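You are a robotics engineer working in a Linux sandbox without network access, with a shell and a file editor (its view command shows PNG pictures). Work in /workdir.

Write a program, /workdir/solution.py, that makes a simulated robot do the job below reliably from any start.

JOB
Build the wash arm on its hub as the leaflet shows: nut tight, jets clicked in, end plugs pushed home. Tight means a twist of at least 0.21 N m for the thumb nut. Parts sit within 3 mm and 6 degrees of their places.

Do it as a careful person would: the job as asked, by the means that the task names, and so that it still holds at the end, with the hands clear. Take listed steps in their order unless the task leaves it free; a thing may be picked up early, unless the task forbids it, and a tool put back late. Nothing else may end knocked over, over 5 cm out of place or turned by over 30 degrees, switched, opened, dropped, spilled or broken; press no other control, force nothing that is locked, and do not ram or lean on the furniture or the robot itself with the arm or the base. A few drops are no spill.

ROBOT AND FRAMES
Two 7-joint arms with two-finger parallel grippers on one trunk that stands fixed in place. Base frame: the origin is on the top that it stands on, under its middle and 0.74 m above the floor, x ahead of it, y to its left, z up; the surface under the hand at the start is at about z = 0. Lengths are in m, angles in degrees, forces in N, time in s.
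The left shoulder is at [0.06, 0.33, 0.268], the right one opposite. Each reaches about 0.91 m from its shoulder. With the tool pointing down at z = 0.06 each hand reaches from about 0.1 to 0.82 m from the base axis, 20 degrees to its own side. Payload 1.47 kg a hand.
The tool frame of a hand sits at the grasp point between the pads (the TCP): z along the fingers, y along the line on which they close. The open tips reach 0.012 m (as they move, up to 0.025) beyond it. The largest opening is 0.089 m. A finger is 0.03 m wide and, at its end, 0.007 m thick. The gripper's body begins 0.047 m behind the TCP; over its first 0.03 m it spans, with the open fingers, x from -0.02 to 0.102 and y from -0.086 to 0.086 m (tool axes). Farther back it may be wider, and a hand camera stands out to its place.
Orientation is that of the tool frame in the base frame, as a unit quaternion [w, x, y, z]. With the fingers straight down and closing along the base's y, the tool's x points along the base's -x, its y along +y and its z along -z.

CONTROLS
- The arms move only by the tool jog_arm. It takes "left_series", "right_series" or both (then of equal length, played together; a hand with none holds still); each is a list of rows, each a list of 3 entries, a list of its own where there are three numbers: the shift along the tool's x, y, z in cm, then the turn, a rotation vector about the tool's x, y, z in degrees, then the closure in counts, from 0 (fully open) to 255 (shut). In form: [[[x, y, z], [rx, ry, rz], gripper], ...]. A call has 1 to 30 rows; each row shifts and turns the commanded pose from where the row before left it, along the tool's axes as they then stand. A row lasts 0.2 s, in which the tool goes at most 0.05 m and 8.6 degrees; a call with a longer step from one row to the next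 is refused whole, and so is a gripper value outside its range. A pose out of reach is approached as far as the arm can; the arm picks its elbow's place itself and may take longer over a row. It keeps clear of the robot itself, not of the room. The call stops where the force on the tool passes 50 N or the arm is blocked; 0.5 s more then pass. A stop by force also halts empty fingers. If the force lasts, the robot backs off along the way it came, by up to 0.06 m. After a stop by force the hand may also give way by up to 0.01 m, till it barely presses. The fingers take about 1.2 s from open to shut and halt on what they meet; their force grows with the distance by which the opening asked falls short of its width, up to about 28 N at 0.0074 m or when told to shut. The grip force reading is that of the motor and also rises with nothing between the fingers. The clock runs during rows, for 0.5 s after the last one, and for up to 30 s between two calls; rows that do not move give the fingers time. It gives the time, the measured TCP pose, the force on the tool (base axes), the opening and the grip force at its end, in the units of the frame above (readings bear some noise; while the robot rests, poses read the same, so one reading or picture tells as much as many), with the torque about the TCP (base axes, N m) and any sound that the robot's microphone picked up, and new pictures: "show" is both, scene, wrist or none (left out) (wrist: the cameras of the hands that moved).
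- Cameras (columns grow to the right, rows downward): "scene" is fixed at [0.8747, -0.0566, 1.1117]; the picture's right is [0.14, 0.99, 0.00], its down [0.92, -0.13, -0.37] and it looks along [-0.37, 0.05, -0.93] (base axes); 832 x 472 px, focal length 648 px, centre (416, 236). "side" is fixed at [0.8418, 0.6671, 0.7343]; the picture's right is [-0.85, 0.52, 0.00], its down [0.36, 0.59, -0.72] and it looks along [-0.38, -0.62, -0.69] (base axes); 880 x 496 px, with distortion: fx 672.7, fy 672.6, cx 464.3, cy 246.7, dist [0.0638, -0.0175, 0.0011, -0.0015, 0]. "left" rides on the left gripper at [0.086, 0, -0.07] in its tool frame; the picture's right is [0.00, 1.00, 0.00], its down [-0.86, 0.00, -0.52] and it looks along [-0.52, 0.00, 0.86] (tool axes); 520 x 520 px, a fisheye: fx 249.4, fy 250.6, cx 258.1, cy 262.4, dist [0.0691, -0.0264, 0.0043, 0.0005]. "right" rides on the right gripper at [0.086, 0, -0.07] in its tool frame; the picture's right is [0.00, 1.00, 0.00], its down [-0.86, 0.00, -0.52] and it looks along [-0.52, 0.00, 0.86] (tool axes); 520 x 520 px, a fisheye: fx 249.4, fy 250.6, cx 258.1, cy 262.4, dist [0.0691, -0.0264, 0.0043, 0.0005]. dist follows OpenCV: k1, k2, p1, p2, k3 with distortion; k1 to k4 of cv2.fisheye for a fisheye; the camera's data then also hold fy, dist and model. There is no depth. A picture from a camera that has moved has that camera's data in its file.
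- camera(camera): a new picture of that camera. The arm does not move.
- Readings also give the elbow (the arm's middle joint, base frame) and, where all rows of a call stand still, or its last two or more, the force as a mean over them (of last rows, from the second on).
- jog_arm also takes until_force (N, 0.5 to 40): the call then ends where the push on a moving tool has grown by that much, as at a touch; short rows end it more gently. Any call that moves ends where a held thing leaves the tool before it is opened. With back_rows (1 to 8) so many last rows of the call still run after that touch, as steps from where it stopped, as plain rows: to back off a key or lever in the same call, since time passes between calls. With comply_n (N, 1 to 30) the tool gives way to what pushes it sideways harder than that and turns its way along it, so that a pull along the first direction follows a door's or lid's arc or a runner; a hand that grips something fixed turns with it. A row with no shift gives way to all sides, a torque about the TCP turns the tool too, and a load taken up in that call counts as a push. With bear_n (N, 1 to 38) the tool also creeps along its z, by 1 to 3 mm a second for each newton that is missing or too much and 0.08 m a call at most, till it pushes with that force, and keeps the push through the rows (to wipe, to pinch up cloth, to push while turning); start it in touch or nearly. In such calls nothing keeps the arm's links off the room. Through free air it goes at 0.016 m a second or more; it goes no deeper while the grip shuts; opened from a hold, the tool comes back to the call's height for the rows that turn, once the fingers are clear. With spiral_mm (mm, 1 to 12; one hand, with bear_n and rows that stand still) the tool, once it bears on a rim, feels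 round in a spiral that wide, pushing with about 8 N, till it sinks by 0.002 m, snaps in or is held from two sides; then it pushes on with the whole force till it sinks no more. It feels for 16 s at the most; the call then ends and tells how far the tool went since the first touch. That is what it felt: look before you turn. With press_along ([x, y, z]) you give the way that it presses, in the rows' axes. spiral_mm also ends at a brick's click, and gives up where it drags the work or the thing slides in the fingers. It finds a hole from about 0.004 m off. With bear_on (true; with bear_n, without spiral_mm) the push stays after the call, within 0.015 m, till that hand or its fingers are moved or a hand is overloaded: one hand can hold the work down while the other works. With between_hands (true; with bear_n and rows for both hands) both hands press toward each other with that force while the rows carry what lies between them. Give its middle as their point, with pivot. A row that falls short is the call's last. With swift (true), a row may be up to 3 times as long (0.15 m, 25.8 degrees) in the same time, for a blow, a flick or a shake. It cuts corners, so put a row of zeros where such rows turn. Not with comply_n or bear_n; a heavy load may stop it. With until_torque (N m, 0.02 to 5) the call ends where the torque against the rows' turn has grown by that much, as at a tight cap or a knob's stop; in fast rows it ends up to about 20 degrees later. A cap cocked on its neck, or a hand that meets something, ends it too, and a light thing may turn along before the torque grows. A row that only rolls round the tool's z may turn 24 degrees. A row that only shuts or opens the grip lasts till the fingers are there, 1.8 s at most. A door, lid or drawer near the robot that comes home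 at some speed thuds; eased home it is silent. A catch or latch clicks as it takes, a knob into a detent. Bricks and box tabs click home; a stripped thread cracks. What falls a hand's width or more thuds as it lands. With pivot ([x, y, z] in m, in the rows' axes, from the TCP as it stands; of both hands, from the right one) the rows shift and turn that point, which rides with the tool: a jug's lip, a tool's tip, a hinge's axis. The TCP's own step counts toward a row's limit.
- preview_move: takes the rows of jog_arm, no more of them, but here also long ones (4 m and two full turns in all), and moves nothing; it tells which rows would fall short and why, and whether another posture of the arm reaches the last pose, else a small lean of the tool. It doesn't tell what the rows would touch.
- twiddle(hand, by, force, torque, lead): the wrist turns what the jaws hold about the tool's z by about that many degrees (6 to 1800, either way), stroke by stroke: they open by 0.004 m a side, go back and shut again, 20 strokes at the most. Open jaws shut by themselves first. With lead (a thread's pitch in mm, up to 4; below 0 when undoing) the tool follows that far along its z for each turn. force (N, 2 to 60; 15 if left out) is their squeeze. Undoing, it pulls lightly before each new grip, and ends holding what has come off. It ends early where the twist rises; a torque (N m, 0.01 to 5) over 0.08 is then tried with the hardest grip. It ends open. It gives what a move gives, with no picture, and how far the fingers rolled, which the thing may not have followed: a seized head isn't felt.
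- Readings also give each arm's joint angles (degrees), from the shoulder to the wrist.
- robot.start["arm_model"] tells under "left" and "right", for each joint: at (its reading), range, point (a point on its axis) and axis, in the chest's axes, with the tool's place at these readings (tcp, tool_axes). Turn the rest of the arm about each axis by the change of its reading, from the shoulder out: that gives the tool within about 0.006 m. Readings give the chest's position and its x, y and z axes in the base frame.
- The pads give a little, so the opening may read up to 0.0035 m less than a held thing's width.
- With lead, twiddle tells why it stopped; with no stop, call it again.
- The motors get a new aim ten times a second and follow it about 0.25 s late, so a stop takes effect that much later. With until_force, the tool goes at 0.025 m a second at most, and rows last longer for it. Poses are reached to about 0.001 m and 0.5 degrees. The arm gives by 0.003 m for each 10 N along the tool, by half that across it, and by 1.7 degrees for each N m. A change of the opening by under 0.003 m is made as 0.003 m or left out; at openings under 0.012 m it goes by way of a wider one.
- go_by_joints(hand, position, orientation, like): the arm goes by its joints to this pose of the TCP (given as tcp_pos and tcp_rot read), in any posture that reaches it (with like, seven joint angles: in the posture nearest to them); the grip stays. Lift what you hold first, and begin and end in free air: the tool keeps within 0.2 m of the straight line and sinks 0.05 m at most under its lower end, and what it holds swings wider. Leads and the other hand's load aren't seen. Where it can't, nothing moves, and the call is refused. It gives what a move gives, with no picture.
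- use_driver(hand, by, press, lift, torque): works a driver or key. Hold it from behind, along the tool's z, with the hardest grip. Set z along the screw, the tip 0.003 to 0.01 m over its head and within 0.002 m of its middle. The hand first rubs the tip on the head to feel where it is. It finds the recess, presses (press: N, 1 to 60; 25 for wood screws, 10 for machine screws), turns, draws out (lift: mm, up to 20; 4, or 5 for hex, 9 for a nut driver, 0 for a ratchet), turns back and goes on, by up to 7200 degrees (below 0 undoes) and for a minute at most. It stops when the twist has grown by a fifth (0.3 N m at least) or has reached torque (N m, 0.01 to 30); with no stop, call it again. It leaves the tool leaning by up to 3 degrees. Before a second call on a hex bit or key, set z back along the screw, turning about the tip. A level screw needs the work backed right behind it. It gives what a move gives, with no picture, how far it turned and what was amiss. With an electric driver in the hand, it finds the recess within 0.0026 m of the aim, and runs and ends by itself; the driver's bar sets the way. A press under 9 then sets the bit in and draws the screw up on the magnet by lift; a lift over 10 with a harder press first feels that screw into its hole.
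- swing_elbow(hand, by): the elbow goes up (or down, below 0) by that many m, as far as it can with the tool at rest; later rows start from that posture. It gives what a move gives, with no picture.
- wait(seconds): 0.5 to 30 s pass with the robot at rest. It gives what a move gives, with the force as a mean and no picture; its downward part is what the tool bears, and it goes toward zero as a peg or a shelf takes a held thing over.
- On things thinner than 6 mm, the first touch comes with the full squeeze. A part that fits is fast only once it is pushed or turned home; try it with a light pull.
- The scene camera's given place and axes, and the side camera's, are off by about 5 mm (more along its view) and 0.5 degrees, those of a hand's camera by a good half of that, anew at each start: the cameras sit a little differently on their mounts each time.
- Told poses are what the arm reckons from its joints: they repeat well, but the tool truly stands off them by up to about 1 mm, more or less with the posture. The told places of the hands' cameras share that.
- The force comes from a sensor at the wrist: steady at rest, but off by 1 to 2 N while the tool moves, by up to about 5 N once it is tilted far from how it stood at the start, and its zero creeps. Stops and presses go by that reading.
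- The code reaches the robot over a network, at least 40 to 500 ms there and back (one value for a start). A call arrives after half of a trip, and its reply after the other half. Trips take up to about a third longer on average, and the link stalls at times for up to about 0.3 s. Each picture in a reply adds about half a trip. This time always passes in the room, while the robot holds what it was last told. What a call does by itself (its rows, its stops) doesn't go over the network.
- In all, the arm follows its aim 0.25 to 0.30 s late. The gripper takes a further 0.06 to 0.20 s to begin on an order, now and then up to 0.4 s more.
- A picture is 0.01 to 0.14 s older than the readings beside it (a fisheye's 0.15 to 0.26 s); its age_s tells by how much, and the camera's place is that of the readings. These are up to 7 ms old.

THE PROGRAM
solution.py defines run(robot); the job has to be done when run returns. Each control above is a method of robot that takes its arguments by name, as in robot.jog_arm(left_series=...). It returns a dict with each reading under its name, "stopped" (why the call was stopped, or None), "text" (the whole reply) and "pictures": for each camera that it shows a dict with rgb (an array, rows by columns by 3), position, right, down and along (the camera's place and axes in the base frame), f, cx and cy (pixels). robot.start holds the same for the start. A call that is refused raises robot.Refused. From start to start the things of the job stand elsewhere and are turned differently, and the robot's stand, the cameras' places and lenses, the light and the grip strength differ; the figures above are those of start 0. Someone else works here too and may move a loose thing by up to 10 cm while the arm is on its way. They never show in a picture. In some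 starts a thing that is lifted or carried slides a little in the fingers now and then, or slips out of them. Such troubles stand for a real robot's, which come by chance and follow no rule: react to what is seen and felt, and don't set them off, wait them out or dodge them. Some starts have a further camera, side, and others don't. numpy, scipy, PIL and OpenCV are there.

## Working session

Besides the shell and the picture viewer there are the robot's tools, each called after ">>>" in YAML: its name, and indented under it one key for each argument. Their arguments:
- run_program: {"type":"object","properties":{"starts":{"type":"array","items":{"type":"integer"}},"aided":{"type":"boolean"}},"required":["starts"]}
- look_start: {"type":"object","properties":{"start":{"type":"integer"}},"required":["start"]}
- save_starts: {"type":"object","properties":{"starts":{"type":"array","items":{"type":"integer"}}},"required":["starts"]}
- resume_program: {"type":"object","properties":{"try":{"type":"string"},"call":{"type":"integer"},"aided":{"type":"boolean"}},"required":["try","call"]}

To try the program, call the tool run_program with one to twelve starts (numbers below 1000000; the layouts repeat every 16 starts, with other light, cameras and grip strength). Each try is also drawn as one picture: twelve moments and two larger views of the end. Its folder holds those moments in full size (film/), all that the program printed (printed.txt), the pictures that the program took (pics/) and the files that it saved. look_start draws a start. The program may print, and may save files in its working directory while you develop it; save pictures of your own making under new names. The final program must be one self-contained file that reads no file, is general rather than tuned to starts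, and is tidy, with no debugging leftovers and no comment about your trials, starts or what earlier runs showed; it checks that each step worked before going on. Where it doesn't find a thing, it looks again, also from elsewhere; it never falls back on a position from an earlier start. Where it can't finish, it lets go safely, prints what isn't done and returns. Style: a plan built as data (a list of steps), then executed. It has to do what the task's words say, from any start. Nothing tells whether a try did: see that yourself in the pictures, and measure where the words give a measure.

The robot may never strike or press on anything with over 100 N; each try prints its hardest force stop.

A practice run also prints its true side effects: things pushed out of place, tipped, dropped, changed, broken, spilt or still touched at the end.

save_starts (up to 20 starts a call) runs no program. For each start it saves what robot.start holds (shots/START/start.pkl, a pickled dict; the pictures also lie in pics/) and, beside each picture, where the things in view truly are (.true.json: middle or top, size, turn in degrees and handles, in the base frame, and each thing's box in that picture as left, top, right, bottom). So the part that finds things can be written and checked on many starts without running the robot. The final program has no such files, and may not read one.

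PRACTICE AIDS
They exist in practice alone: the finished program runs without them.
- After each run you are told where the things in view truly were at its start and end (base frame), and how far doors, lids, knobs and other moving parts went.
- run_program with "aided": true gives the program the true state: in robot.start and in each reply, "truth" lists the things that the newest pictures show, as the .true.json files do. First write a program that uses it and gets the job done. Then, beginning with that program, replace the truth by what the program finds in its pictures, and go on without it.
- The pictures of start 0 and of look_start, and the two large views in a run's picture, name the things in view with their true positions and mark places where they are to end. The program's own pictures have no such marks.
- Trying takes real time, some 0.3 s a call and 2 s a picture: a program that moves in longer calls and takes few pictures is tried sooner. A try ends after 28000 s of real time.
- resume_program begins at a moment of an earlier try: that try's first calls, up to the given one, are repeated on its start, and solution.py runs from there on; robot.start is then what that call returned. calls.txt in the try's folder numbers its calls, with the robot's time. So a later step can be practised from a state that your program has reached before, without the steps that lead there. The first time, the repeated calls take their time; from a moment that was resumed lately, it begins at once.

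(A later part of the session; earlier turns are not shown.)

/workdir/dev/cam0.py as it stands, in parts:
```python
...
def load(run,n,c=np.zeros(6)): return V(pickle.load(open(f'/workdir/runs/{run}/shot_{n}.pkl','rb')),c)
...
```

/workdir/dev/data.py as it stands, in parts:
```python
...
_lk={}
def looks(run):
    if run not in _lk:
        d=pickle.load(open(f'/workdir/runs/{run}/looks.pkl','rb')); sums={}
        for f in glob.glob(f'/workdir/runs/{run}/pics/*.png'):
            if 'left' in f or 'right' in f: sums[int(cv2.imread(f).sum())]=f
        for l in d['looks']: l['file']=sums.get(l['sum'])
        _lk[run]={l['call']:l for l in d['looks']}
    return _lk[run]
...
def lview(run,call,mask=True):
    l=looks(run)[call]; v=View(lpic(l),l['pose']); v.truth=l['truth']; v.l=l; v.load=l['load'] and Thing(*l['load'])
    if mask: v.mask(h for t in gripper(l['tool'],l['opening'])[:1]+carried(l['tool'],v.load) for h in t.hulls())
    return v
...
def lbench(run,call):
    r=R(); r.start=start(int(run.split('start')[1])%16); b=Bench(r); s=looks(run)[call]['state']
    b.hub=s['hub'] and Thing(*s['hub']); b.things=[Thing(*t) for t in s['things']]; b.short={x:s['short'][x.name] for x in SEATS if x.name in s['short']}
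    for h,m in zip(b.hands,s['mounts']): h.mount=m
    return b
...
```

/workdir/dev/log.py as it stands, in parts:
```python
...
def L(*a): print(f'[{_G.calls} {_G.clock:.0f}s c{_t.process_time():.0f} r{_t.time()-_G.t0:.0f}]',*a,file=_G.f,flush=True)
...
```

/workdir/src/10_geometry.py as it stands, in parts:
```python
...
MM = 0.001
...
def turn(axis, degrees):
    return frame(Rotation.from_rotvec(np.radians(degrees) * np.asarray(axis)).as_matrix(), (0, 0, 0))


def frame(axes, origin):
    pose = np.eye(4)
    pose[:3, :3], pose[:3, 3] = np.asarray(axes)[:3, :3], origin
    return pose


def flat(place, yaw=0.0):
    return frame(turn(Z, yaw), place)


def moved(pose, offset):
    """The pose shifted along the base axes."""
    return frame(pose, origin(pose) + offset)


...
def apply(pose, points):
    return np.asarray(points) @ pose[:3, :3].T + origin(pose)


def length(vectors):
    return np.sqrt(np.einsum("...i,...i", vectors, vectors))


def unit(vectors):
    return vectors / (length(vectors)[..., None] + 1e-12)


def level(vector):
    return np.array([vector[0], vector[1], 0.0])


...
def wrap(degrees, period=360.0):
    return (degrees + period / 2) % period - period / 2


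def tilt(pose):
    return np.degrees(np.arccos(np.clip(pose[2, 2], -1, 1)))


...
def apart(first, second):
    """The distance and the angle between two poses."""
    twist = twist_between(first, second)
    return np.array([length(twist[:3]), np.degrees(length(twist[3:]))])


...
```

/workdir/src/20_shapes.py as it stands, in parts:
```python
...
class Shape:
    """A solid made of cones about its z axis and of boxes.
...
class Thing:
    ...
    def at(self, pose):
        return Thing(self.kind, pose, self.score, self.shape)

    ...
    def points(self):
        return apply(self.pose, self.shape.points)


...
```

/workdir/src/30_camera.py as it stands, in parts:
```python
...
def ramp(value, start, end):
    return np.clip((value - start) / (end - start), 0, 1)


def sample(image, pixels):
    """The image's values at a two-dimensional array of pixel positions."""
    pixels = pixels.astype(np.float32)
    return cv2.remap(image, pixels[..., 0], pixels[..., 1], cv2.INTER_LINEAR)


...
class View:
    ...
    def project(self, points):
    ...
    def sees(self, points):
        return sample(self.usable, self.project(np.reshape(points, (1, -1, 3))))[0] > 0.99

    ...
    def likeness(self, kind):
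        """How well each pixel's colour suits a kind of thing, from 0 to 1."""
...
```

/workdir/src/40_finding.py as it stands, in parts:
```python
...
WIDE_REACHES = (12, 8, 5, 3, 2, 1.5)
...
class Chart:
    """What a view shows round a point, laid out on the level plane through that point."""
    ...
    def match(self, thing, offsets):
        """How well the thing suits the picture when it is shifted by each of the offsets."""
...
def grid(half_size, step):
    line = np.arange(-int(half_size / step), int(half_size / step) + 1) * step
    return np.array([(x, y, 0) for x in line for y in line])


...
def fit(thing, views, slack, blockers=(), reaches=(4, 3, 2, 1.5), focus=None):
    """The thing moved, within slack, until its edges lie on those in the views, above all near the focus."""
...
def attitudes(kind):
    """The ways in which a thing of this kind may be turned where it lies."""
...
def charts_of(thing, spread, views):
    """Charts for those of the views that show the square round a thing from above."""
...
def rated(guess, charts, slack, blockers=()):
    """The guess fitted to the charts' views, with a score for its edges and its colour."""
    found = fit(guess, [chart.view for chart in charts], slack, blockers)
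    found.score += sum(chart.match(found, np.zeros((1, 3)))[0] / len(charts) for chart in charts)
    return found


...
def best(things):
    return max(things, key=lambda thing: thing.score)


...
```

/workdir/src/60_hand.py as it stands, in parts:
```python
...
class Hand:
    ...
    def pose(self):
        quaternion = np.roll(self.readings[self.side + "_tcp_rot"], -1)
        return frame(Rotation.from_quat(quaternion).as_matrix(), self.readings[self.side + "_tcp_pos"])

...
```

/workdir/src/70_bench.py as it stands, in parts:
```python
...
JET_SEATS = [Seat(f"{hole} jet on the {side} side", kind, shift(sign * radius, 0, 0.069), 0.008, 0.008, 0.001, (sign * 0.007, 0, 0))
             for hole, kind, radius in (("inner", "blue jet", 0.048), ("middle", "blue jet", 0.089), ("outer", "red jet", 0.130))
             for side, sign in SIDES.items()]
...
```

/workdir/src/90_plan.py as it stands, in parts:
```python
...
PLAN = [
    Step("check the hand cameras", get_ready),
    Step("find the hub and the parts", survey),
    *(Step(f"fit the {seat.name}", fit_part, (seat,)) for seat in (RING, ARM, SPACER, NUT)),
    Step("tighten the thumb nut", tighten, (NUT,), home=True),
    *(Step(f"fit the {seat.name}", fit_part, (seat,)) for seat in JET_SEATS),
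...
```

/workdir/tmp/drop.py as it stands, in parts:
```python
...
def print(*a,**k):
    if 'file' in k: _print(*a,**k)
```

```bash
cd /workdir; export OMP_NUM_THREADS=1 OPENBLAS_NUM_THREADS=1; cat > dev/armdata.py <<'E'
exec(open('/workdir/dev/data.py').read())
def armcases(pattern='038_*'):
    """pairs of consecutive views (lookout, hover) taken after a drop"""
    out=[]
    for d in sorted(glob.glob('/workdir/runs/'+pattern)):
        run=d.split('/')[-1]; L=looks(run); ks=sorted(L)
        first=min(int(l[1:].split()[0]) for l in open(d+'/log.txt') if 'DROP' in l)
        for a,b in zip(ks,ks[1:]):
            if a>first and b==a+1 and not L[a]['load'] and L[a]['side']==L[b]['side'] and L[a]['file'] and L[b]['file']:
                t=[t for t in L[b]['truth']+L[a]['truth'] if t['name']=='wash arm']
                out.append((run,a,b,t and t[0],L[b]['tool'][:3,3]))
    return out
E
cat > tmp/v4.py <<'E'
exec(open('/workdir/dev/armdata.py').read())
C=armcases(); pickle.dump((C,_lk),open('/workdir/tmp/armcases.pkl','wb')); print(len(C))
seen=set(); ims=[]
for run,a,b,t,p in C:
    if t and p[2]>.15 and length(p[:2]-t['centre'][:2])<.2 and (run,t['tilt'],t['yaw']) not in seen:
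        seen.add((run,t['tilt'],t['yaw'])); im=cv2.resize(cv2.imread(looks(run)[b]['file'])[:380,40:480],None,fx=.75,fy=.75,interpolation=cv2.INTER_AREA)
        cv2.putText(im,f"{run[9:]} {b} t{t['tilt']}",(2,12),0,.45,(0,255,255),1); ims.append(im)
while len(ims)%4: ims.append(0*ims[0])
cv2.imwrite('/workdir/tmp/m.png',np.vstack([np.hstack(ims[i:i+4]) for i in range(0,len(ims),4)])); print(len(ims))
E
python3 tmp/v4.py; sed -n 1,125p src/30_camera.py
```

```text
111
16
# ---------------------------------------------------------------- the gripper and its camera

FULL_OPENING = 0.0888
FINGER_HALF_WIDTH = 0.015
NOMINAL_MOUNT = frame(np.array([(0, 1, 0), (-0.8562, 0, -0.5167), (-0.5167, 0, 0.8562)]).T, (0.086, 0, -0.07))

# Edges of an open finger that its own camera sees against the table (tool frame, mm).
FINGER_OUTLINE = [((15, 51.7, 8), (15, 51.7, -4)), ((15, 52.64, -9), (15, 52.74, -25)),
                  ((15, 46.3, 10.05), (15, 50.2, 10.1)), ((10, 44.4, 10.55), (-10, 44.4, 10.5)),
                  ((-14.72, 44.4, 5), (-14.82, 44.4, -19))]


def tip_reach(opening):
    """How far the finger tips stand beyond the TCP."""
    return np.interp(opening / MM, (0, 16, 33, 43, 54, 66, 78, 89), (24.4, 25.2, 24.8, 23.9, 22.3, 19.7, 16.3, 12.2)) * MM


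@lru_cache(maxsize=None)
def gripper_shapes(opening_mm):
    """The fingers with their links and the palm, and the rest of the hand with its camera."""
    def block(lower, upper):
        return np.add(lower, upper) / 2, np.abs(np.subtract(upper, lower)) / 2

    half, tip = opening_mm / 2, tip_reach(opening_mm * MM) / MM
    finger = [((-15, half, tip - 36), (15, half + 7.5, tip)), ((-12, half, tip - 36), (12, half + 14.5, tip - 7)),
              ((-12, half, tip - 56), (12, half + 22, tip - 34)), ((-15, half / 3, -60), (15, half + 42, tip - 50))]
    front = [np.multiply(corners, (1, side, 1)) for corners in finger for side in (-1, 1)]
    front.append(((-22, -52, -77), (22, 52, -47)))
    back = [((-34, -52, -150), (34, 52, -77)), ((-40, -50, -280), (40, 56, -150)), ((-54, -18, -127), (-28, 18, -83)),
            ((30, -10, -125), (90, 10, -85)), ((76, -18, -100), (116, 18, -62))]
    return (Shape(boxes=[block(*corners) for corners in front], spacing=4),
            Shape(boxes=[block(*corners) for corners in back], spacing=12))


def gripper(tool, opening):
    return [Thing("gripper", tool, shape=shape) for shape in gripper_shapes(round(opening / MM))]


def ramp(value, start, end):
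    return np.clip((value - start) / (end - start), 0, 1)


def sample(image, pixels):
    """The image's values at a two-dimensional array of pixel positions."""
    pixels = pixels.astype(np.float32)
    return cv2.remap(image, pixels[..., 0], pixels[..., 1], cv2.INTER_LINEAR)


# Each rule takes how red and how blue a pixel is beside green, how grey it is, and how light.
USUAL_CAST = (0.04, -0.09)
COLOURS = {
    "red jet": lambda red, blue, grey, light: ramp(red + 0.5 * blue, 0.2, 0.5),
    "blue jet": lambda red, blue, grey, light: ramp(blue - 0.4 * red, 0.15, 0.45),
    "board": lambda red, blue, grey, light: ramp(-red, 0.08, 0.25) * ramp(blue, 0.1, 0),
    "plug": lambda red, blue, grey, light: grey * ramp(light, -0.1, -0.6),
    **dict.fromkeys(("spacer", "rest"), lambda red, blue, grey, light: ramp(-blue, 0.35, 0.6) * ramp(red, -0.35, -0.15)),
    "tray": lambda red, blue, grey, light: np.maximum(grey * ramp(light, -0.5, 0), ramp(blue, 0.1, 0.3)),
    **dict.fromkeys(("ring", "leaflet"), lambda red, blue, grey, light: grey * ramp(light, -0.25, 0.15)),
    **dict.fromkeys(("nut", "hub", "arm", "rotor"), lambda red, blue, grey, light: grey),
}


class View:
    """A picture with the pose and lens of its camera."""

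    def __init__(self, picture, pose=None):
        told = frame(np.array([picture["right"], picture["down"], picture["along"]]).T, picture["position"])
        self.pose = told if pose is None else pose
        self.fisheye = picture.get("model") == "fisheye"
        self.focal = np.array([picture["f"], picture.get("fy", picture["f"])])
        self.centre = np.array([picture["cx"], picture["cy"]])
        self.lens = np.r_[picture.get("dist", ()), np.zeros(5)]
        self.image = cv2.GaussianBlur(np.asarray(picture["rgb"], np.float32) / 255, (0, 0), 0.7)
        self.usable = np.zeros(self.image.shape[:2], np.float32)
        self.usable[3:-3, 3:-3] = 1
        if self.fisheye:
            rows, columns = np.indices(self.usable.shape)
            self.usable *= np.hypot(columns - self.centre[0], rows - self.centre[1]) < 1.06 * self.focal[0]
        self.likenesses = {}

    @property
    def eye(self):
        return origin(self.pose)

    def project(self, points):
        local = apply(inverse(self.pose), points)
        k = self.lens
        if self.fisheye:
            radial = np.hypot(local[..., 0], local[..., 1]) + 1e-12
            angle = np.minimum(np.arctan2(radial, local[..., 2]), 1.6)
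            bent = angle * np.polyval((k[3], k[2], k[1], k[0], 1), angle ** 2)
            return local[..., :2] * (bent / radial)[..., None] * self.focal + self.centre
        x, y = np.moveaxis(np.clip(local[..., :2] / np.maximum(local[..., 2:], 1e-6), -1.2, 1.2), -1, 0)
        square = x * x + y * y
        scale = np.polyval((k[4], k[1], k[0], 1), square)
        bent = np.stack([x * scale + 2 * k[2] * x * y + k[3] * (square + 2 * x * x),
                         y * scale + 2 * k[3] * x * y + k[2] * (square + 2 * y * y)], -1)
        return bent * self.focal + self.centre

    def sees(self, points):
        return sample(self.usable, self.project(np.reshape(points, (1, -1, 3))))[0] > 0.99

    def mask(self, hulls):
        """Leaves out what lies behind convex solids, each given by its corners."""
        covered = np.zeros(self.usable.shape, np.uint8)
        for corners in hulls:
            pixels = self.project((corners[:, None] + corners).reshape(-1, 3) / 2)
            cv2.fillConvexPoly(covered, cv2.convexHull(np.round(pixels).astype(np.int32)), 1)
        self.usable[cv2.dilate(covered, np.ones((5, 5), np.uint8)) > 0] = 0

    def likeness(self, kind):
        """How well each pixel's colour suits a kind of thing, from 0 to 1."""
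        if kind not in self.likenesses:
            tones = np.log(self.image + 0.04)
            chroma = tones[..., ::2] - tones[..., 1:2]
            light = tones.max(-1)
            lit, cast = chroma[light > -1.5][::7], np.array(USUAL_CAST)
            for _ in range(4):
                cast = np.vstack([cast, lit[length(lit - cast) < 0.09]]).mean(0)
            chroma -= cast
            light -= np.percentile(light[self.usable > 0][::7], 70)
            suits = COLOURS[kind](chroma[..., 0], chroma[..., 1], ramp(length(chroma), 0.2, 0.09), light)
            self.likenesses[kind] = suits.astype(np.float32)
        return self.likenesses[kind]
```

View /workdir/tmp/m.png

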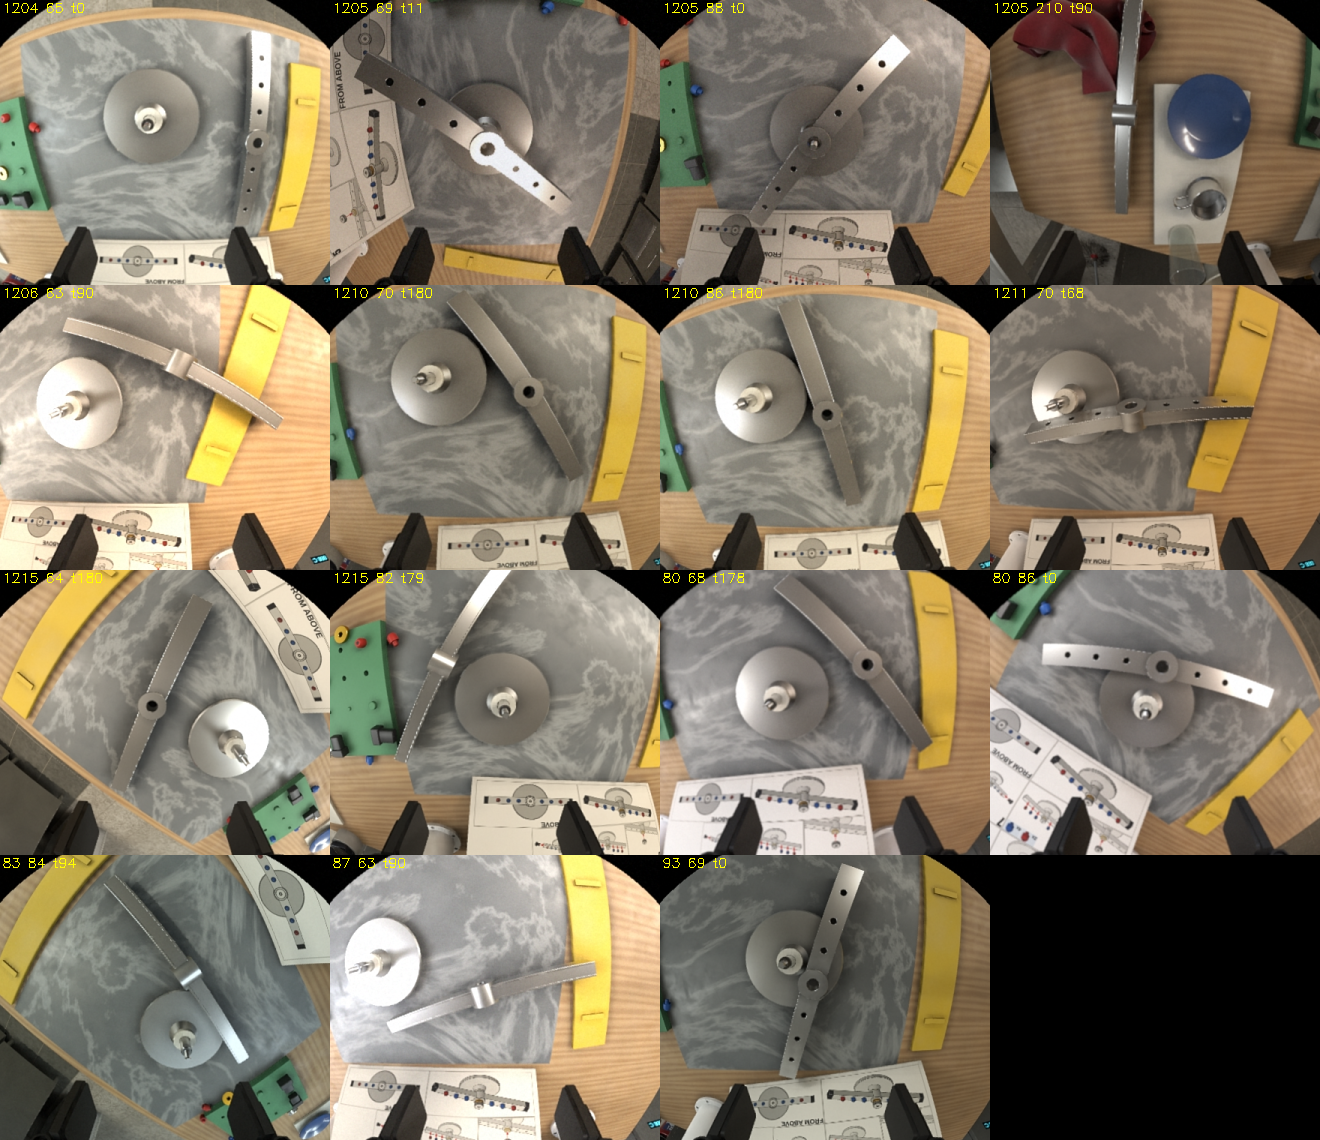

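```bash
cd /workdir; export OMP_NUM_THREADS=1 OPENBLAS_NUM_THREADS=1
sed -n 125,187p src/30_camera.py; cat > tmp/a1.py <<'E'
exec(open('/workdir/dev/data.py').read())
C,lk=pickle.load(open('/workdir/tmp/armcases.pkl','rb')); _lk.update(lk)
def search2(near,spread,views,roll,n=2):
    sought=Thing('arm',flat(near)); charts=charts_of(sought,spread,views)
    if not charts: return []
    offsets=grid(spread,1.5*charts[0].cell); G=[]
    for a in attitudes('arm'):
        g=sought.at(frame(a@turn(X,roll),near)); s=np.mean([c.match(g,offsets) for c in charts],0)
        G.append(Thing('arm',moved(g.pose,offsets[s.argmax()]),s.max()))
    return sorted(G,key=lambda g:-g.score)[:n]
def holes(arm,views):
    spots=np.array([seat.pose[0,3] for seat in JET_SEATS])[:,None,None]*X+np.array([-14,14,-3,0,3])[:,None]*MM*X+11*MM*Z
    P=apply(arm.pose,spots); ev=[]
    for v in views:
        light=np.log(sample(v.image,v.project(P)).mean(-1)+.04)
        w=ramp(unit(v.eye-P[:,3])@arm.pose[:3,2],.15,.4)*v.sees(P[:,3])
        ev.append(w*(2*ramp(light[:,:2].min(1)-light[:,2:].min(1),.05,.35)-1))
    return np.mean(ev)
if __name__=='__main__':
  seen=Counter()
  for run,a,b,t,p in C[int(sys.argv[1])::2]:
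    if not t or p[2]<.15: continue
    near=level(p)+.03*looks(run)[b]['tool'][:3,0]; d=np.abs(near[:2]-t['centre'][:2]).max()
    key=(run,t['tilt'],t['yaw'],d<.18); seen[key]+=1
    if seen[key]>1+(d>.18): continue
    V=[lview(run,k) for k in (a,b)]; bn=lbench(run,b); t0=time.time(); out=[]
    for roll in (0,90):
        g=search2(near+.022*Z,.18,V,roll,1)[0]
        f=fit(g,V,[5*MM]*3+[.1]*3,reaches=WIDE_REACHES); r=rated(f,charts_of(f,5*MM,V),[3*MM]*3+[.1]*3)
        out.append(f"{g.score:.2f} {f.score:.2f} {r.score:.2f} e{length(r.place-t['centre'])/MM:.0f} t{tilt(r.pose):.0f} h{holes(r,V):.1f}/{holes(r.at(r.pose@turn(X,180)),V):.1f}")
    print(run[9:],b,f"t{t['tilt']} z{t['centre'][2]/MM:.0f} d{d/MM:.0f}",' | '.join(out),f'{time.time()-t0:.0f}s',flush=True)
E
python3 tmp/a1.py 0 > tmp/o1.txt 2>&1 & python3 tmp/a1.py 1 > tmp/o2.txt 2>&1; wait; cat tmp/o1.txt tmp/o2.txt | sort -k1,1n -k2,2n
```

```text
    def tones(self, kind):
        """The picture with its shade brightened, and the likeness to a kind as a fourth layer."""
        return np.dstack([np.sqrt(self.image + 0.03), 0.15 * self.likeness(kind)])

    def normals(self, points, tangents):
        """Pixels of edge points, the edges' normals there, and how little they are foreshortened."""
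        pixels = self.project(points)
        along = unit(self.project(points + 0.1 * MM * tangents) - pixels)
        return pixels, along[:, ::-1] * (1, -1), length(np.cross(tangents, unit(points - self.eye)))


def seek_edges(image, pixels, normals, reach):
    """Offset along each normal to the likeliest edge within reach, and its clearness from 0 to 1."""
    offsets = np.arange(-reach - 1, reach + 1.01, 0.5)
    profile = sample(image, pixels[:, None] + offsets[:, None] * normals[:, None])
    slope = length(profile[:, 2:] - profile[:, :-2])
    before, middle, after = slope[:, :-2], slope[:, 1:-1], slope[:, 2:]
    offsets = offsets[2:-2]
    merit = (middle >= before) * (middle > after) * middle / (middle + 0.06) * np.exp(-(offsets / reach) ** 2)
    best = (np.arange(len(pixels)), merit.argmax(1))
    before, middle, after = before[best], middle[best], after[best]
    fraction = np.clip((after - before) / (2 * (2 * middle - before - after) + 1e-9), -0.5, 0.5)
    return offsets[best[1]] + 0.5 * fraction, (merit[best] > 0) * middle ** 2 / (middle ** 2 + 0.025 ** 2)


def solve_twist(slopes, offsets, weights, drift, slack, tolerance):
    """The twist that best explains the offsets, outliers aside, held to the start within slack."""
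    twist, stiffness = np.zeros(6), 1 / np.square(slack)
    for _ in range(4):
        trust = weights / (1 + ((offsets - slopes @ twist) / tolerance) ** 2) ** 2
        twist = np.linalg.solve(slopes.T @ (trust[:, None] * slopes) + np.diag(stiffness),
                                slopes.T @ (trust * offsets) - stiffness * drift)
    return twist


def calibrate_mount(pictures):
    """The camera's true pose in the tool frame, from the open fingers, and how well they fit."""
    ends = np.array([np.multiply(edge, (1, side, 1)) for edge in FINGER_OUTLINE for side in (-1, 1)]) * MM
    points = np.vstack([np.linspace(start, end, 8) for start, end in ends])
    tangents = np.repeat(unit(ends[:, 1] - ends[:, 0]), 8, axis=0)
    views = [View(picture, NOMINAL_MOUNT) for picture in pictures]
    lens = views[0]
    image = np.median([view.image for view in views], axis=0).astype(np.float32)
    finger = ramp(image.max(-1), 0.32, 0.16).astype(np.float32)
    gradient = np.dstack(np.gradient(cv2.GaussianBlur(finger, (0, 0), 1.5))[::-1])
    normals = lens.normals(points, tangents)[1]
    trials = np.mgrid[-10:10.1, -10:10.1, -16:16.1:2].reshape(3, -1).T * MM @ NOMINAL_MOUNT[:3, :3].T
    contrast = np.abs((sample(gradient, lens.project(points - trials[:, None])) * normals).sum(-1))
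    mount = moved(NOMINAL_MOUNT, trials[contrast.mean(1).argmax()])
    for reach in (4, 3, 2, 2):
        lens.pose = mount
        pixels, normals, _ = lens.normals(points, tangents)
        offsets, weights = seek_edges(image, pixels, normals, reach)
        slopes = []
        for step in 1e-5 * np.eye(6):
            lens.pose = nudged(mount, step)
            slopes.append(((lens.project(points) - pixels) * normals).sum(-1) / 1e-5)
        mount = nudged(mount, solve_twist(np.transpose(slopes), offsets, 2 * weights, twist_between(NOMINAL_MOUNT, mount),
                                          [4 * MM] * 3 + [0.003] * 3, reach / 2))
    return mount, np.mean(weights * (np.abs(offsets) < 0.8))


80 68 t178 z17 d57 0.30 0.52 0.87 e7 t5 h-1.0/0.0 | 0.31 0.23 0.44 e77 t87 h0.0/-0.3 3s
80 86 t0 z29 d41 0.29 0.26 0.63 e212 t37 h-0.6/0.0 | 0.33 0.32 0.66 e205 t124 h0.0/-1.0 3s
83 84 t94 z26 d37 0.32 0.22 0.37 e198 t6 h-0.9/0.0 | 0.41 0.34 0.65 e204 t128 h0.0/-0.9 3s
83 87 t94 z26 d80 0.26 0.49 0.87 e267 t56 h0.0/0.0 | 0.27 0.68 1.08 e9 t98 h0.0/0.0 3s
87 63 t90 z21 d12 0.27 0.37 0.67 e183 t36 h-0.8/0.0 | 0.36 0.49 0.89 e172 t64 h0.0/-0.1 3s
87 66 t90 z21 d69 0.27 0.23 0.43 e114 t13 h-0.9/0.0 | 0.32 0.27 0.55 e116 t114 h0.0/-1.0 3s
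93 69 t0 z29 d12 0.32 0.21 0.43 e138 t8 h-0.8/0.0 | 0.34 0.51 0.90 e190 t63 h0.0/-0.1 3s
1204 65 t0 z16 d151 0.26 0.46 0.78 e7 t30 h1.0/0.0 | 0.32 0.34 0.73 e76 t60 h0.0/0.0 4s
1204 68 t0 z16 d121 0.31 0.27 0.53 e50 t24 h-0.9/0.0 | 0.36 0.33 0.61 e53 t86 h0.0/-0.9 4s
1204 74 t0 z16 d302 0.24 0.21 0.39 e379 t9 h-1.0/0.0 | 0.32 0.26 0.60 e383 t108 h0.0/0.0 4s
1204 86 t0 z16 d301 0.25 0.20 0.43 e377 t13 h-0.9/0.0 | 0.32 0.21 0.48 e384 t105 h0.0/0.0 4s
1204 106 t0 z16 d301 0.29 0.27 0.61 e530 t21 h-1.0/0.0 | 0.35 0.43 0.86 e499 t112 h0.0/0.0 4s
1204 112 t0 z16 d241 0.35 0.25 0.57 e72 t21 h-1.0/0.0 | 0.44 0.24 0.63 e76 t128 h0.0/-1.0 3s
1205 69 t11 z82 d12 0.16 0.29 0.46 e46 t5 h0.2/0.0 | 0.20 0.32 0.54 e210 t120 h0.0/0.0 4s
1205 72 t11 z82 d88 0.20 0.36 0.55 e201 t31 h-0.8/0.0 | 0.25 0.43 0.62 e207 t59 h0.0/0.0 3s
1205 88 t0 z55 d13 0.19 0.39 0.61 e202 t34 h-0.9/0.0 | 0.27 0.43 0.70 e180 t67 h0.0/-0.1 3s
1205 91 t0 z55 d93 0.28 0.27 0.58 e225 t18 h-1.0/0.0 | 0.31 0.21 0.57 e232 t134 h0.0/-1.0 3s
1205 210 t90 z21 d39 0.44 0.27 0.73 e24 t3 h-1.0/0.0 | 0.59 0.71 1.34 e5 t93 h0.0/0.0 4s
1206 63 t90 z22 d71 0.29 0.23 0.57 e52 t6 h-1.0/0.0 | 0.41 0.87 1.33 e3 t83 h0.0/0.0 3s
1206 70 t90 z22 d7 0.27 0.37 0.61 e7 t9 h-1.0/0.0 | 0.38 0.82 1.27 e3 t99 h0.0/0.0 3s
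1210 70 t180 z16 d46 0.33 0.29 0.52 e119 t17 h-1.0/0.0 | 0.40 0.30 0.63 e124 t122 h0.0/-0.9 3s
1210 86 t180 z16 d3 0.32 0.28 0.54 e146 t22 h-0.9/0.0 | 0.40 0.32 0.66 e161 t118 h0.0/-1.0 3s
1211 70 t68 z31 d30 0.24 0.26 0.55 e213 t31 h-0.7/0.0 | 0.30 0.45 0.71 e9 t87 h0.0/0.0 3s
1211 73 t68 z31 d106 0.24 0.18 0.45 e103 t2 h-1.0/0.0 | 0.27 0.23 0.49 e258 t84 h0.0/-0.0 3s
1211 82 t68 z31 d220 0.29 0.31 0.70 e232 t10 h-1.0/0.0 | 0.36 0.28 0.64 e271 t87 h-0.0/0.0 4s
1211 85 t68 z31 d231 0.31 0.39 0.67 e232 t6 h-0.6/0.0 | 0.36 0.40 0.75 e239 t88 h-0.1/0.0 4s
1215 64 t180 z16 d12 0.30 0.17 0.39 e118 t7 h-0.8/0.0 | 0.33 0.21 0.42 e120 t100 h0.0/-0.9 3s
1215 82 t79 z24 d71 0.24 0.24 0.39 e101 t8 h-0.6/0.0 | 0.30 0.19 0.37 e104 t80 h-0.9/0.0 3s
```

```bash
cd /workdir; export OMP_NUM_THREADS=1 OPENBLAS_NUM_THREADS=1; cat > tmp/a2.py <<'E'
exec(open('/workdir/tmp/a1.py').read().split("if __name__")[0])
MID=Shape(cones=[(-16,21,16,21)],boxes=[((0,0,0),(170,15,11))],bore=8.4,spacing=2.5)
k=np.abs(MID.points[:,0])<.03; k|=np.abs(MID.points[:,0])>.169; k[::4]=True; MID.points,MID.tangents=MID.points[k],MID.tangents[k]
def greyness(f,V):
    P=apply(f.pose,np.linspace(-.16,.16,33)[:,None]*X)
    return np.mean(np.concatenate([sample(v.likeness('arm'),v.project(P)[None])[0][v.sees(P)] for v in V]+[[0]]))
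def cands(near,spread,V,roll,n):
    sought=Thing('arm',flat(near),shape=MID); charts=charts_of(sought,spread,V)
    offsets=grid(spread,1.0*charts[0].cell); G=[]
    for c in charts: c.layers[...,2]=0
    for a in [turn(Z,y) for y in range(0,180,2)]:
        g=sought.at(frame(a@turn(X,roll),near)); s=np.mean([c.match(g,offsets) for c in charts],0)
        for _ in range(2):
            i=s.argmax(); G.append(Thing('arm',moved(g.pose,offsets[i]),s[i],MID)); s[length(offsets-offsets[i])<.03]=-1
    K=[]
    for g in sorted(G,key=lambda g:-g.score):
        if all(any(apart(g.pose,k.pose)>(.01,5)) for k in K) and greyness(g,V)>.6: K.append(g)
        if len(K)==n: break
    return K
def cases():
  seen=Counter()
  for run,a,b,t,p in C:
    if not t or p[2]<.15: continue
    near=level(p)+.03*looks(run)[b]['tool'][:3,0]; d=np.abs(near[:2]-t['centre'][:2]).max()
    key=(run,t['tilt'],t['yaw'],d<.18); seen[key]+=1
    if seen[key]<=2: yield run,a,b,t,near,d
if __name__=='__main__':
  for run,a,b,t,near,d in list(cases())[int(sys.argv[1])::2]:
    V=[lview(run,k) for k in (a,b)]; t0=time.time(); F=[]; rk=[]
    for roll in (0,90):
        K=cands(near+.022*Z,.18,V,roll,8); rk.append(next((i for i,g in enumerate(K) if length(level(g.place-t['centre']))<.015),'-'))
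        F+=[fit(g,V,[5*MM]*3+[.05]*3,reaches=WIDE_REACHES[1:]) for g in K]
    def S(F): 
        if not F: return '-'
        r=best(F); return f"{r.score:.2f} g{greyness(r,V):.1f} e{length(r.place-t['centre'])/MM:.0f} t{tilt(r.pose):.0f} h{holes(r,V):.1f}/{holes(r.at(r.pose@turn(X,180)),V):.1f}"
    print(run[9:],b,f"t{t['tilt']} z{t['centre'][2]/MM:.0f} d{d/MM:.0f}",*rk,'T',S([f for f in F if length(f.place-t['centre'])<.015]),'| F',S([f for f in F if length(f.place-t['centre'])>.015]).split(' t')[0],f'{time.time()-t0:.0f}s',flush=True)
E
python3 tmp/a2.py 0 > tmp/o1.txt 2>&1 & python3 tmp/a2.py 1 > tmp/o2.txt 2>&1; wait; cat tmp/o1.txt tmp/o2.txt | sort -k1,1n -k2,2n
```

```text
80 68 t178 z17 d57 0 - T 0.63 g1.0 e1 t4 h-1.0/0.0 | F 0.40 g0.9 e42 5s
80 86 t0 z29 d41 0 - T 0.72 g1.0 e1 t2 h1.0/0.0 | F 0.42 g1.0 e50 6s
83 84 t94 z26 d37 - 7 T 0.53 g1.0 e6 t93 h0.0/0.0 | F 0.43 g1.0 e54 5s
83 87 t94 z26 d80 - - T - | F 0.51 g1.0 e52 5s
87 63 t90 z21 d12 2 - T 0.40 g1.0 e8 t10 h-1.0/0.0 | F 0.40 g1.0 e206 5s
87 66 t90 z21 d69 - - T - | F 0.24 g1.0 e175 5s
93 69 t0 z29 d12 0 - T 0.68 g1.0 e1 t3 h1.0/0.0 | F 0.47 g1.0 e190 5s
1204 65 t0 z16 d151 0 - T 0.38 g1.0 e5 t23 h0.9/0.0 | F 0.38 g1.0 e48 5s
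1204 68 t0 z16 d121 0 - T 0.47 g1.0 e9 t17 h0.8/0.0 | F 0.37 g1.0 e245 5s
1204 74 t0 z16 d302 - - T - | F 0.41 g1.0 e273 5s
1204 86 t0 z16 d301 - - T - | F 0.42 g1.0 e273 5s
1205 69 t11 z82 d12 - - T - | F 0.43 g1.0 e176 5s
1205 72 t11 z82 d88 - - T - | F 0.32 g1.0 e176 5s
1205 88 t0 z55 d13 - - T - | F 0.39 g1.0 e165 6s
1205 91 t0 z55 d93 1 - T 0.49 g1.0 e4 t2 h1.0/0.0 | F 0.39 g1.0 e181 5s
1205 210 t90 z21 d39 2 0 T 0.68 g1.0 e5 t87 h0.0/0.0 | F 0.44 g1.0 e70 5s
1206 63 t90 z22 d71 0 4 T 0.81 g1.0 e2 t83 h0.0/0.0 | F 0.44 g0.7 e103 5s
1206 70 t90 z22 d7 0 2 T 0.75 g0.9 e2 t98 h0.0/0.0 | F 0.47 g0.9 e57 6s
1210 70 t180 z16 d46 0 - T 0.65 g1.0 e1 t2 h-1.0/0.0 | F 0.37 g1.0 e42 5s
1210 86 t180 z16 d3 0 - T 0.65 g1.0 e3 t3 h-1.0/0.0 | F 0.31 g1.0 e161 5s
1211 70 t68 z31 d30 - - T - | F 0.27 g1.0 e77 5s
1211 73 t68 z31 d106 - - T - | F 0.23 g1.0 e206 5s
1211 82 t68 z31 d220 - - T - | F 0.40 g1.0 e225 5s
1211 85 t68 z31 d231 - - T - | F 0.29 g1.0 e252 5s
1215 64 t180 z16 d12 0 - T 0.63 g1.0 e2 t4 h-1.0/0.0 | F 0.30 g0.9 e57 5s
1215 82 t79 z24 d71 4 5 T 0.70 g1.0 e8 t79 h0.0/0.0 | F 0.45 g1.0 e308 5s
```

```bash
cd /workdir; export OMP_NUM_THREADS=1 OPENBLAS_NUM_THREADS=1; cat > tmp/a3.py <<'E'
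exec(open('/workdir/tmp/a2.py').read().split("if __name__=='__main__':\n")[0])
def shp(f):
    S=Shape(cones=[(-16,21,16,21)],boxes=[((0,0,0),(170,15,11))],bore=8.4,spacing=2.5); k=f(np.abs(S.points[:,0]),np.arange(len(S.points))); S.points,S.tangents=S.points[k],S.tangents[k]; return S
SH=dict(mid=MID,boss=shp(lambda x,i:x<.03),b60=shp(lambda x,i:x<.06),be12=shp(lambda x,i:(x<.025)|(x>.169)|(i%12==0)))
from scipy.ndimage import maximum_filter
for run,a,b,t,near,d in list(cases())[int(sys.argv[1])::2]:
    if d>.18 or t['centre'][2]>.05: continue
    V=[lview(run,k) for k in (a,b)]; roll=90*(45<t['tilt']<135); near=near+.022*Z; out=[]
    for kind in ('arm','nut'):
        charts=[Chart(v,kind,near,.41,2.4*MM) for v in V]; offsets=grid(.18,2.4*MM); n=round(len(offsets)**.5)
        for c in charts: c.layers[...,2]=0
        Y_=np.arange(0,180,3); M={}
        for name,S in SH.items():
            M[name]=np.array([np.mean([c.match(Thing('arm',flat(near,y)@turn(X,roll),shape=S),offsets) for c in charts],0).reshape(n,n) for y in Y_])
        M['min']=np.minimum(M['mid'],M['boss'])
        for name,s in M.items():
            pk=np.argwhere((s==maximum_filter(s,(5,9,9),mode='wrap'))); v=s[tuple(pk.T)]; pk=pk[np.argsort(-v)]
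            good=(length(level(near+offsets[pk[:,1]*n+pk[:,2]]-t['centre']))<.012)&(np.abs(wrap(Y_[pk[:,0]]-t['yaw'],180))<7)
            out.append(good.argmax() if good.any() else -1)
        out.append('|')
    print(run[9:],b,f"t{t['tilt']}",*out,flush=True)
E
python3 tmp/a3.py 0 > tmp/o1.txt 2>&1 & python3 tmp/a3.py 1 > tmp/o2.txt 2>&1; wait; cat tmp/o1.txt tmp/o2.txt | sort -k1,1n -k2,2n
```

```text
                 ~~~~~^^^^^^^^^^^^^^^^^^^^^^^^^^^^^^^^^^^^^^^^^^^^^
                 ~~~~~^^^^^^^^^^^^^^^^^^^^^^^^^^^^^^^^^^^^^^^^^^^^^
           ~~~~~~~~^^^^^^^^^^^^^^^^^^^^^^^^^^^^^
           ~~~~~~~~^^^^^^^^^^^^^^^^^^^^^^^^^^^^^
    good=(length(level(near+offsets[pk[:,1]*n+pk[:,2]]-t['centre']))<.012)&(np.abs(wrap(Y_[pk[:,0]]-t['yaw'],180))<7)
    good=(length(level(near+offsets[pk[:,1]*n+pk[:,2]]-t['centre']))<.012)&(np.abs(wrap(Y_[pk[:,0]]-t['yaw'],180))<7)
    return np.array([vector[0], vector[1], 0.0])
    return np.array([vector[0], vector[1], 0.0])
  File "/workdir/src/10_geometry.py", line 88, in level
  File "/workdir/src/10_geometry.py", line 88, in level
  File "/workdir/tmp/a3.py", line 18, in <module>
  File "/workdir/tmp/a3.py", line 18, in <module>
Traceback (most recent call last):
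Traceback (most recent call last):
ValueError: setting an array element with a sequence. The requested array has an inhomogeneous shape after 1 dimensions. The detected shape was (3,) + inhomogeneous part.
ValueError: setting an array element with a sequence. The requested array has an inhomogeneous shape after 1 dimensions. The detected shape was (3,) + inhomogeneous part.
```

```bash
cd /workdir; export OMP_NUM_THREADS=1 OPENBLAS_NUM_THREADS=1; sed -i "s/length(level(near+offsets\[pk\[:,1\]\*n+pk\[:,2\]\]-t\['centre'\]))/length((near+offsets[pk[:,1]*n+pk[:,2]]-t['centre'])[:,:2])/" tmp/a3.py
python3 tmp/a3.py 0 > tmp/o1.txt 2>&1 & python3 tmp/a3.py 1 > tmp/o2.txt 2>&1; wait; cat tmp/o1.txt tmp/o2.txt | sort -k1,1n -k2,2n
```

```text
80 68 t178 0 0 0 0 0 | 0 0 0 0 0 |
80 86 t0 0 0 0 0 0 | 0 0 0 0 0 |
83 84 t94 6 43 10 15 9 | 3 30 7 10 5 |
83 87 t94 2 -1 2 13 -1 | 3 -1 6 -1 -1 |
87 63 t90 20 91 34 52 44 | 13 76 23 43 43 |
87 66 t90 10 86 25 35 50 | 3 60 24 13 36 |
93 69 t0 0 0 0 0 0 | 0 0 0 0 0 |
1204 65 t0 0 0 0 0 0 | 0 0 0 0 0 |
1204 68 t0 0 0 0 0 0 | 0 0 0 0 0 |
1205 210 t90 0 49 3 1 0 | 0 13 1 1 0 |
1206 63 t90 2 -1 19 10 -1 | 0 30 5 2 5 |
1206 70 t90 0 54 14 4 35 | 0 31 3 3 7 |
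1210 70 t180 0 0 0 0 0 | 0 0 0 0 0 |
1210 86 t180 0 0 0 0 0 | 0 0 0 0 0 |
1211 70 t68 5 73 52 17 30 | 0 52 21 6 22 |
1211 73 t68 20 -1 62 66 -1 | 2 -1 47 26 -1 |
1215 64 t180 0 0 0 0 0 | 0 0 0 0 0 |
1215 82 t79 6 43 9 34 7 | 4 33 3 18 4 |
```

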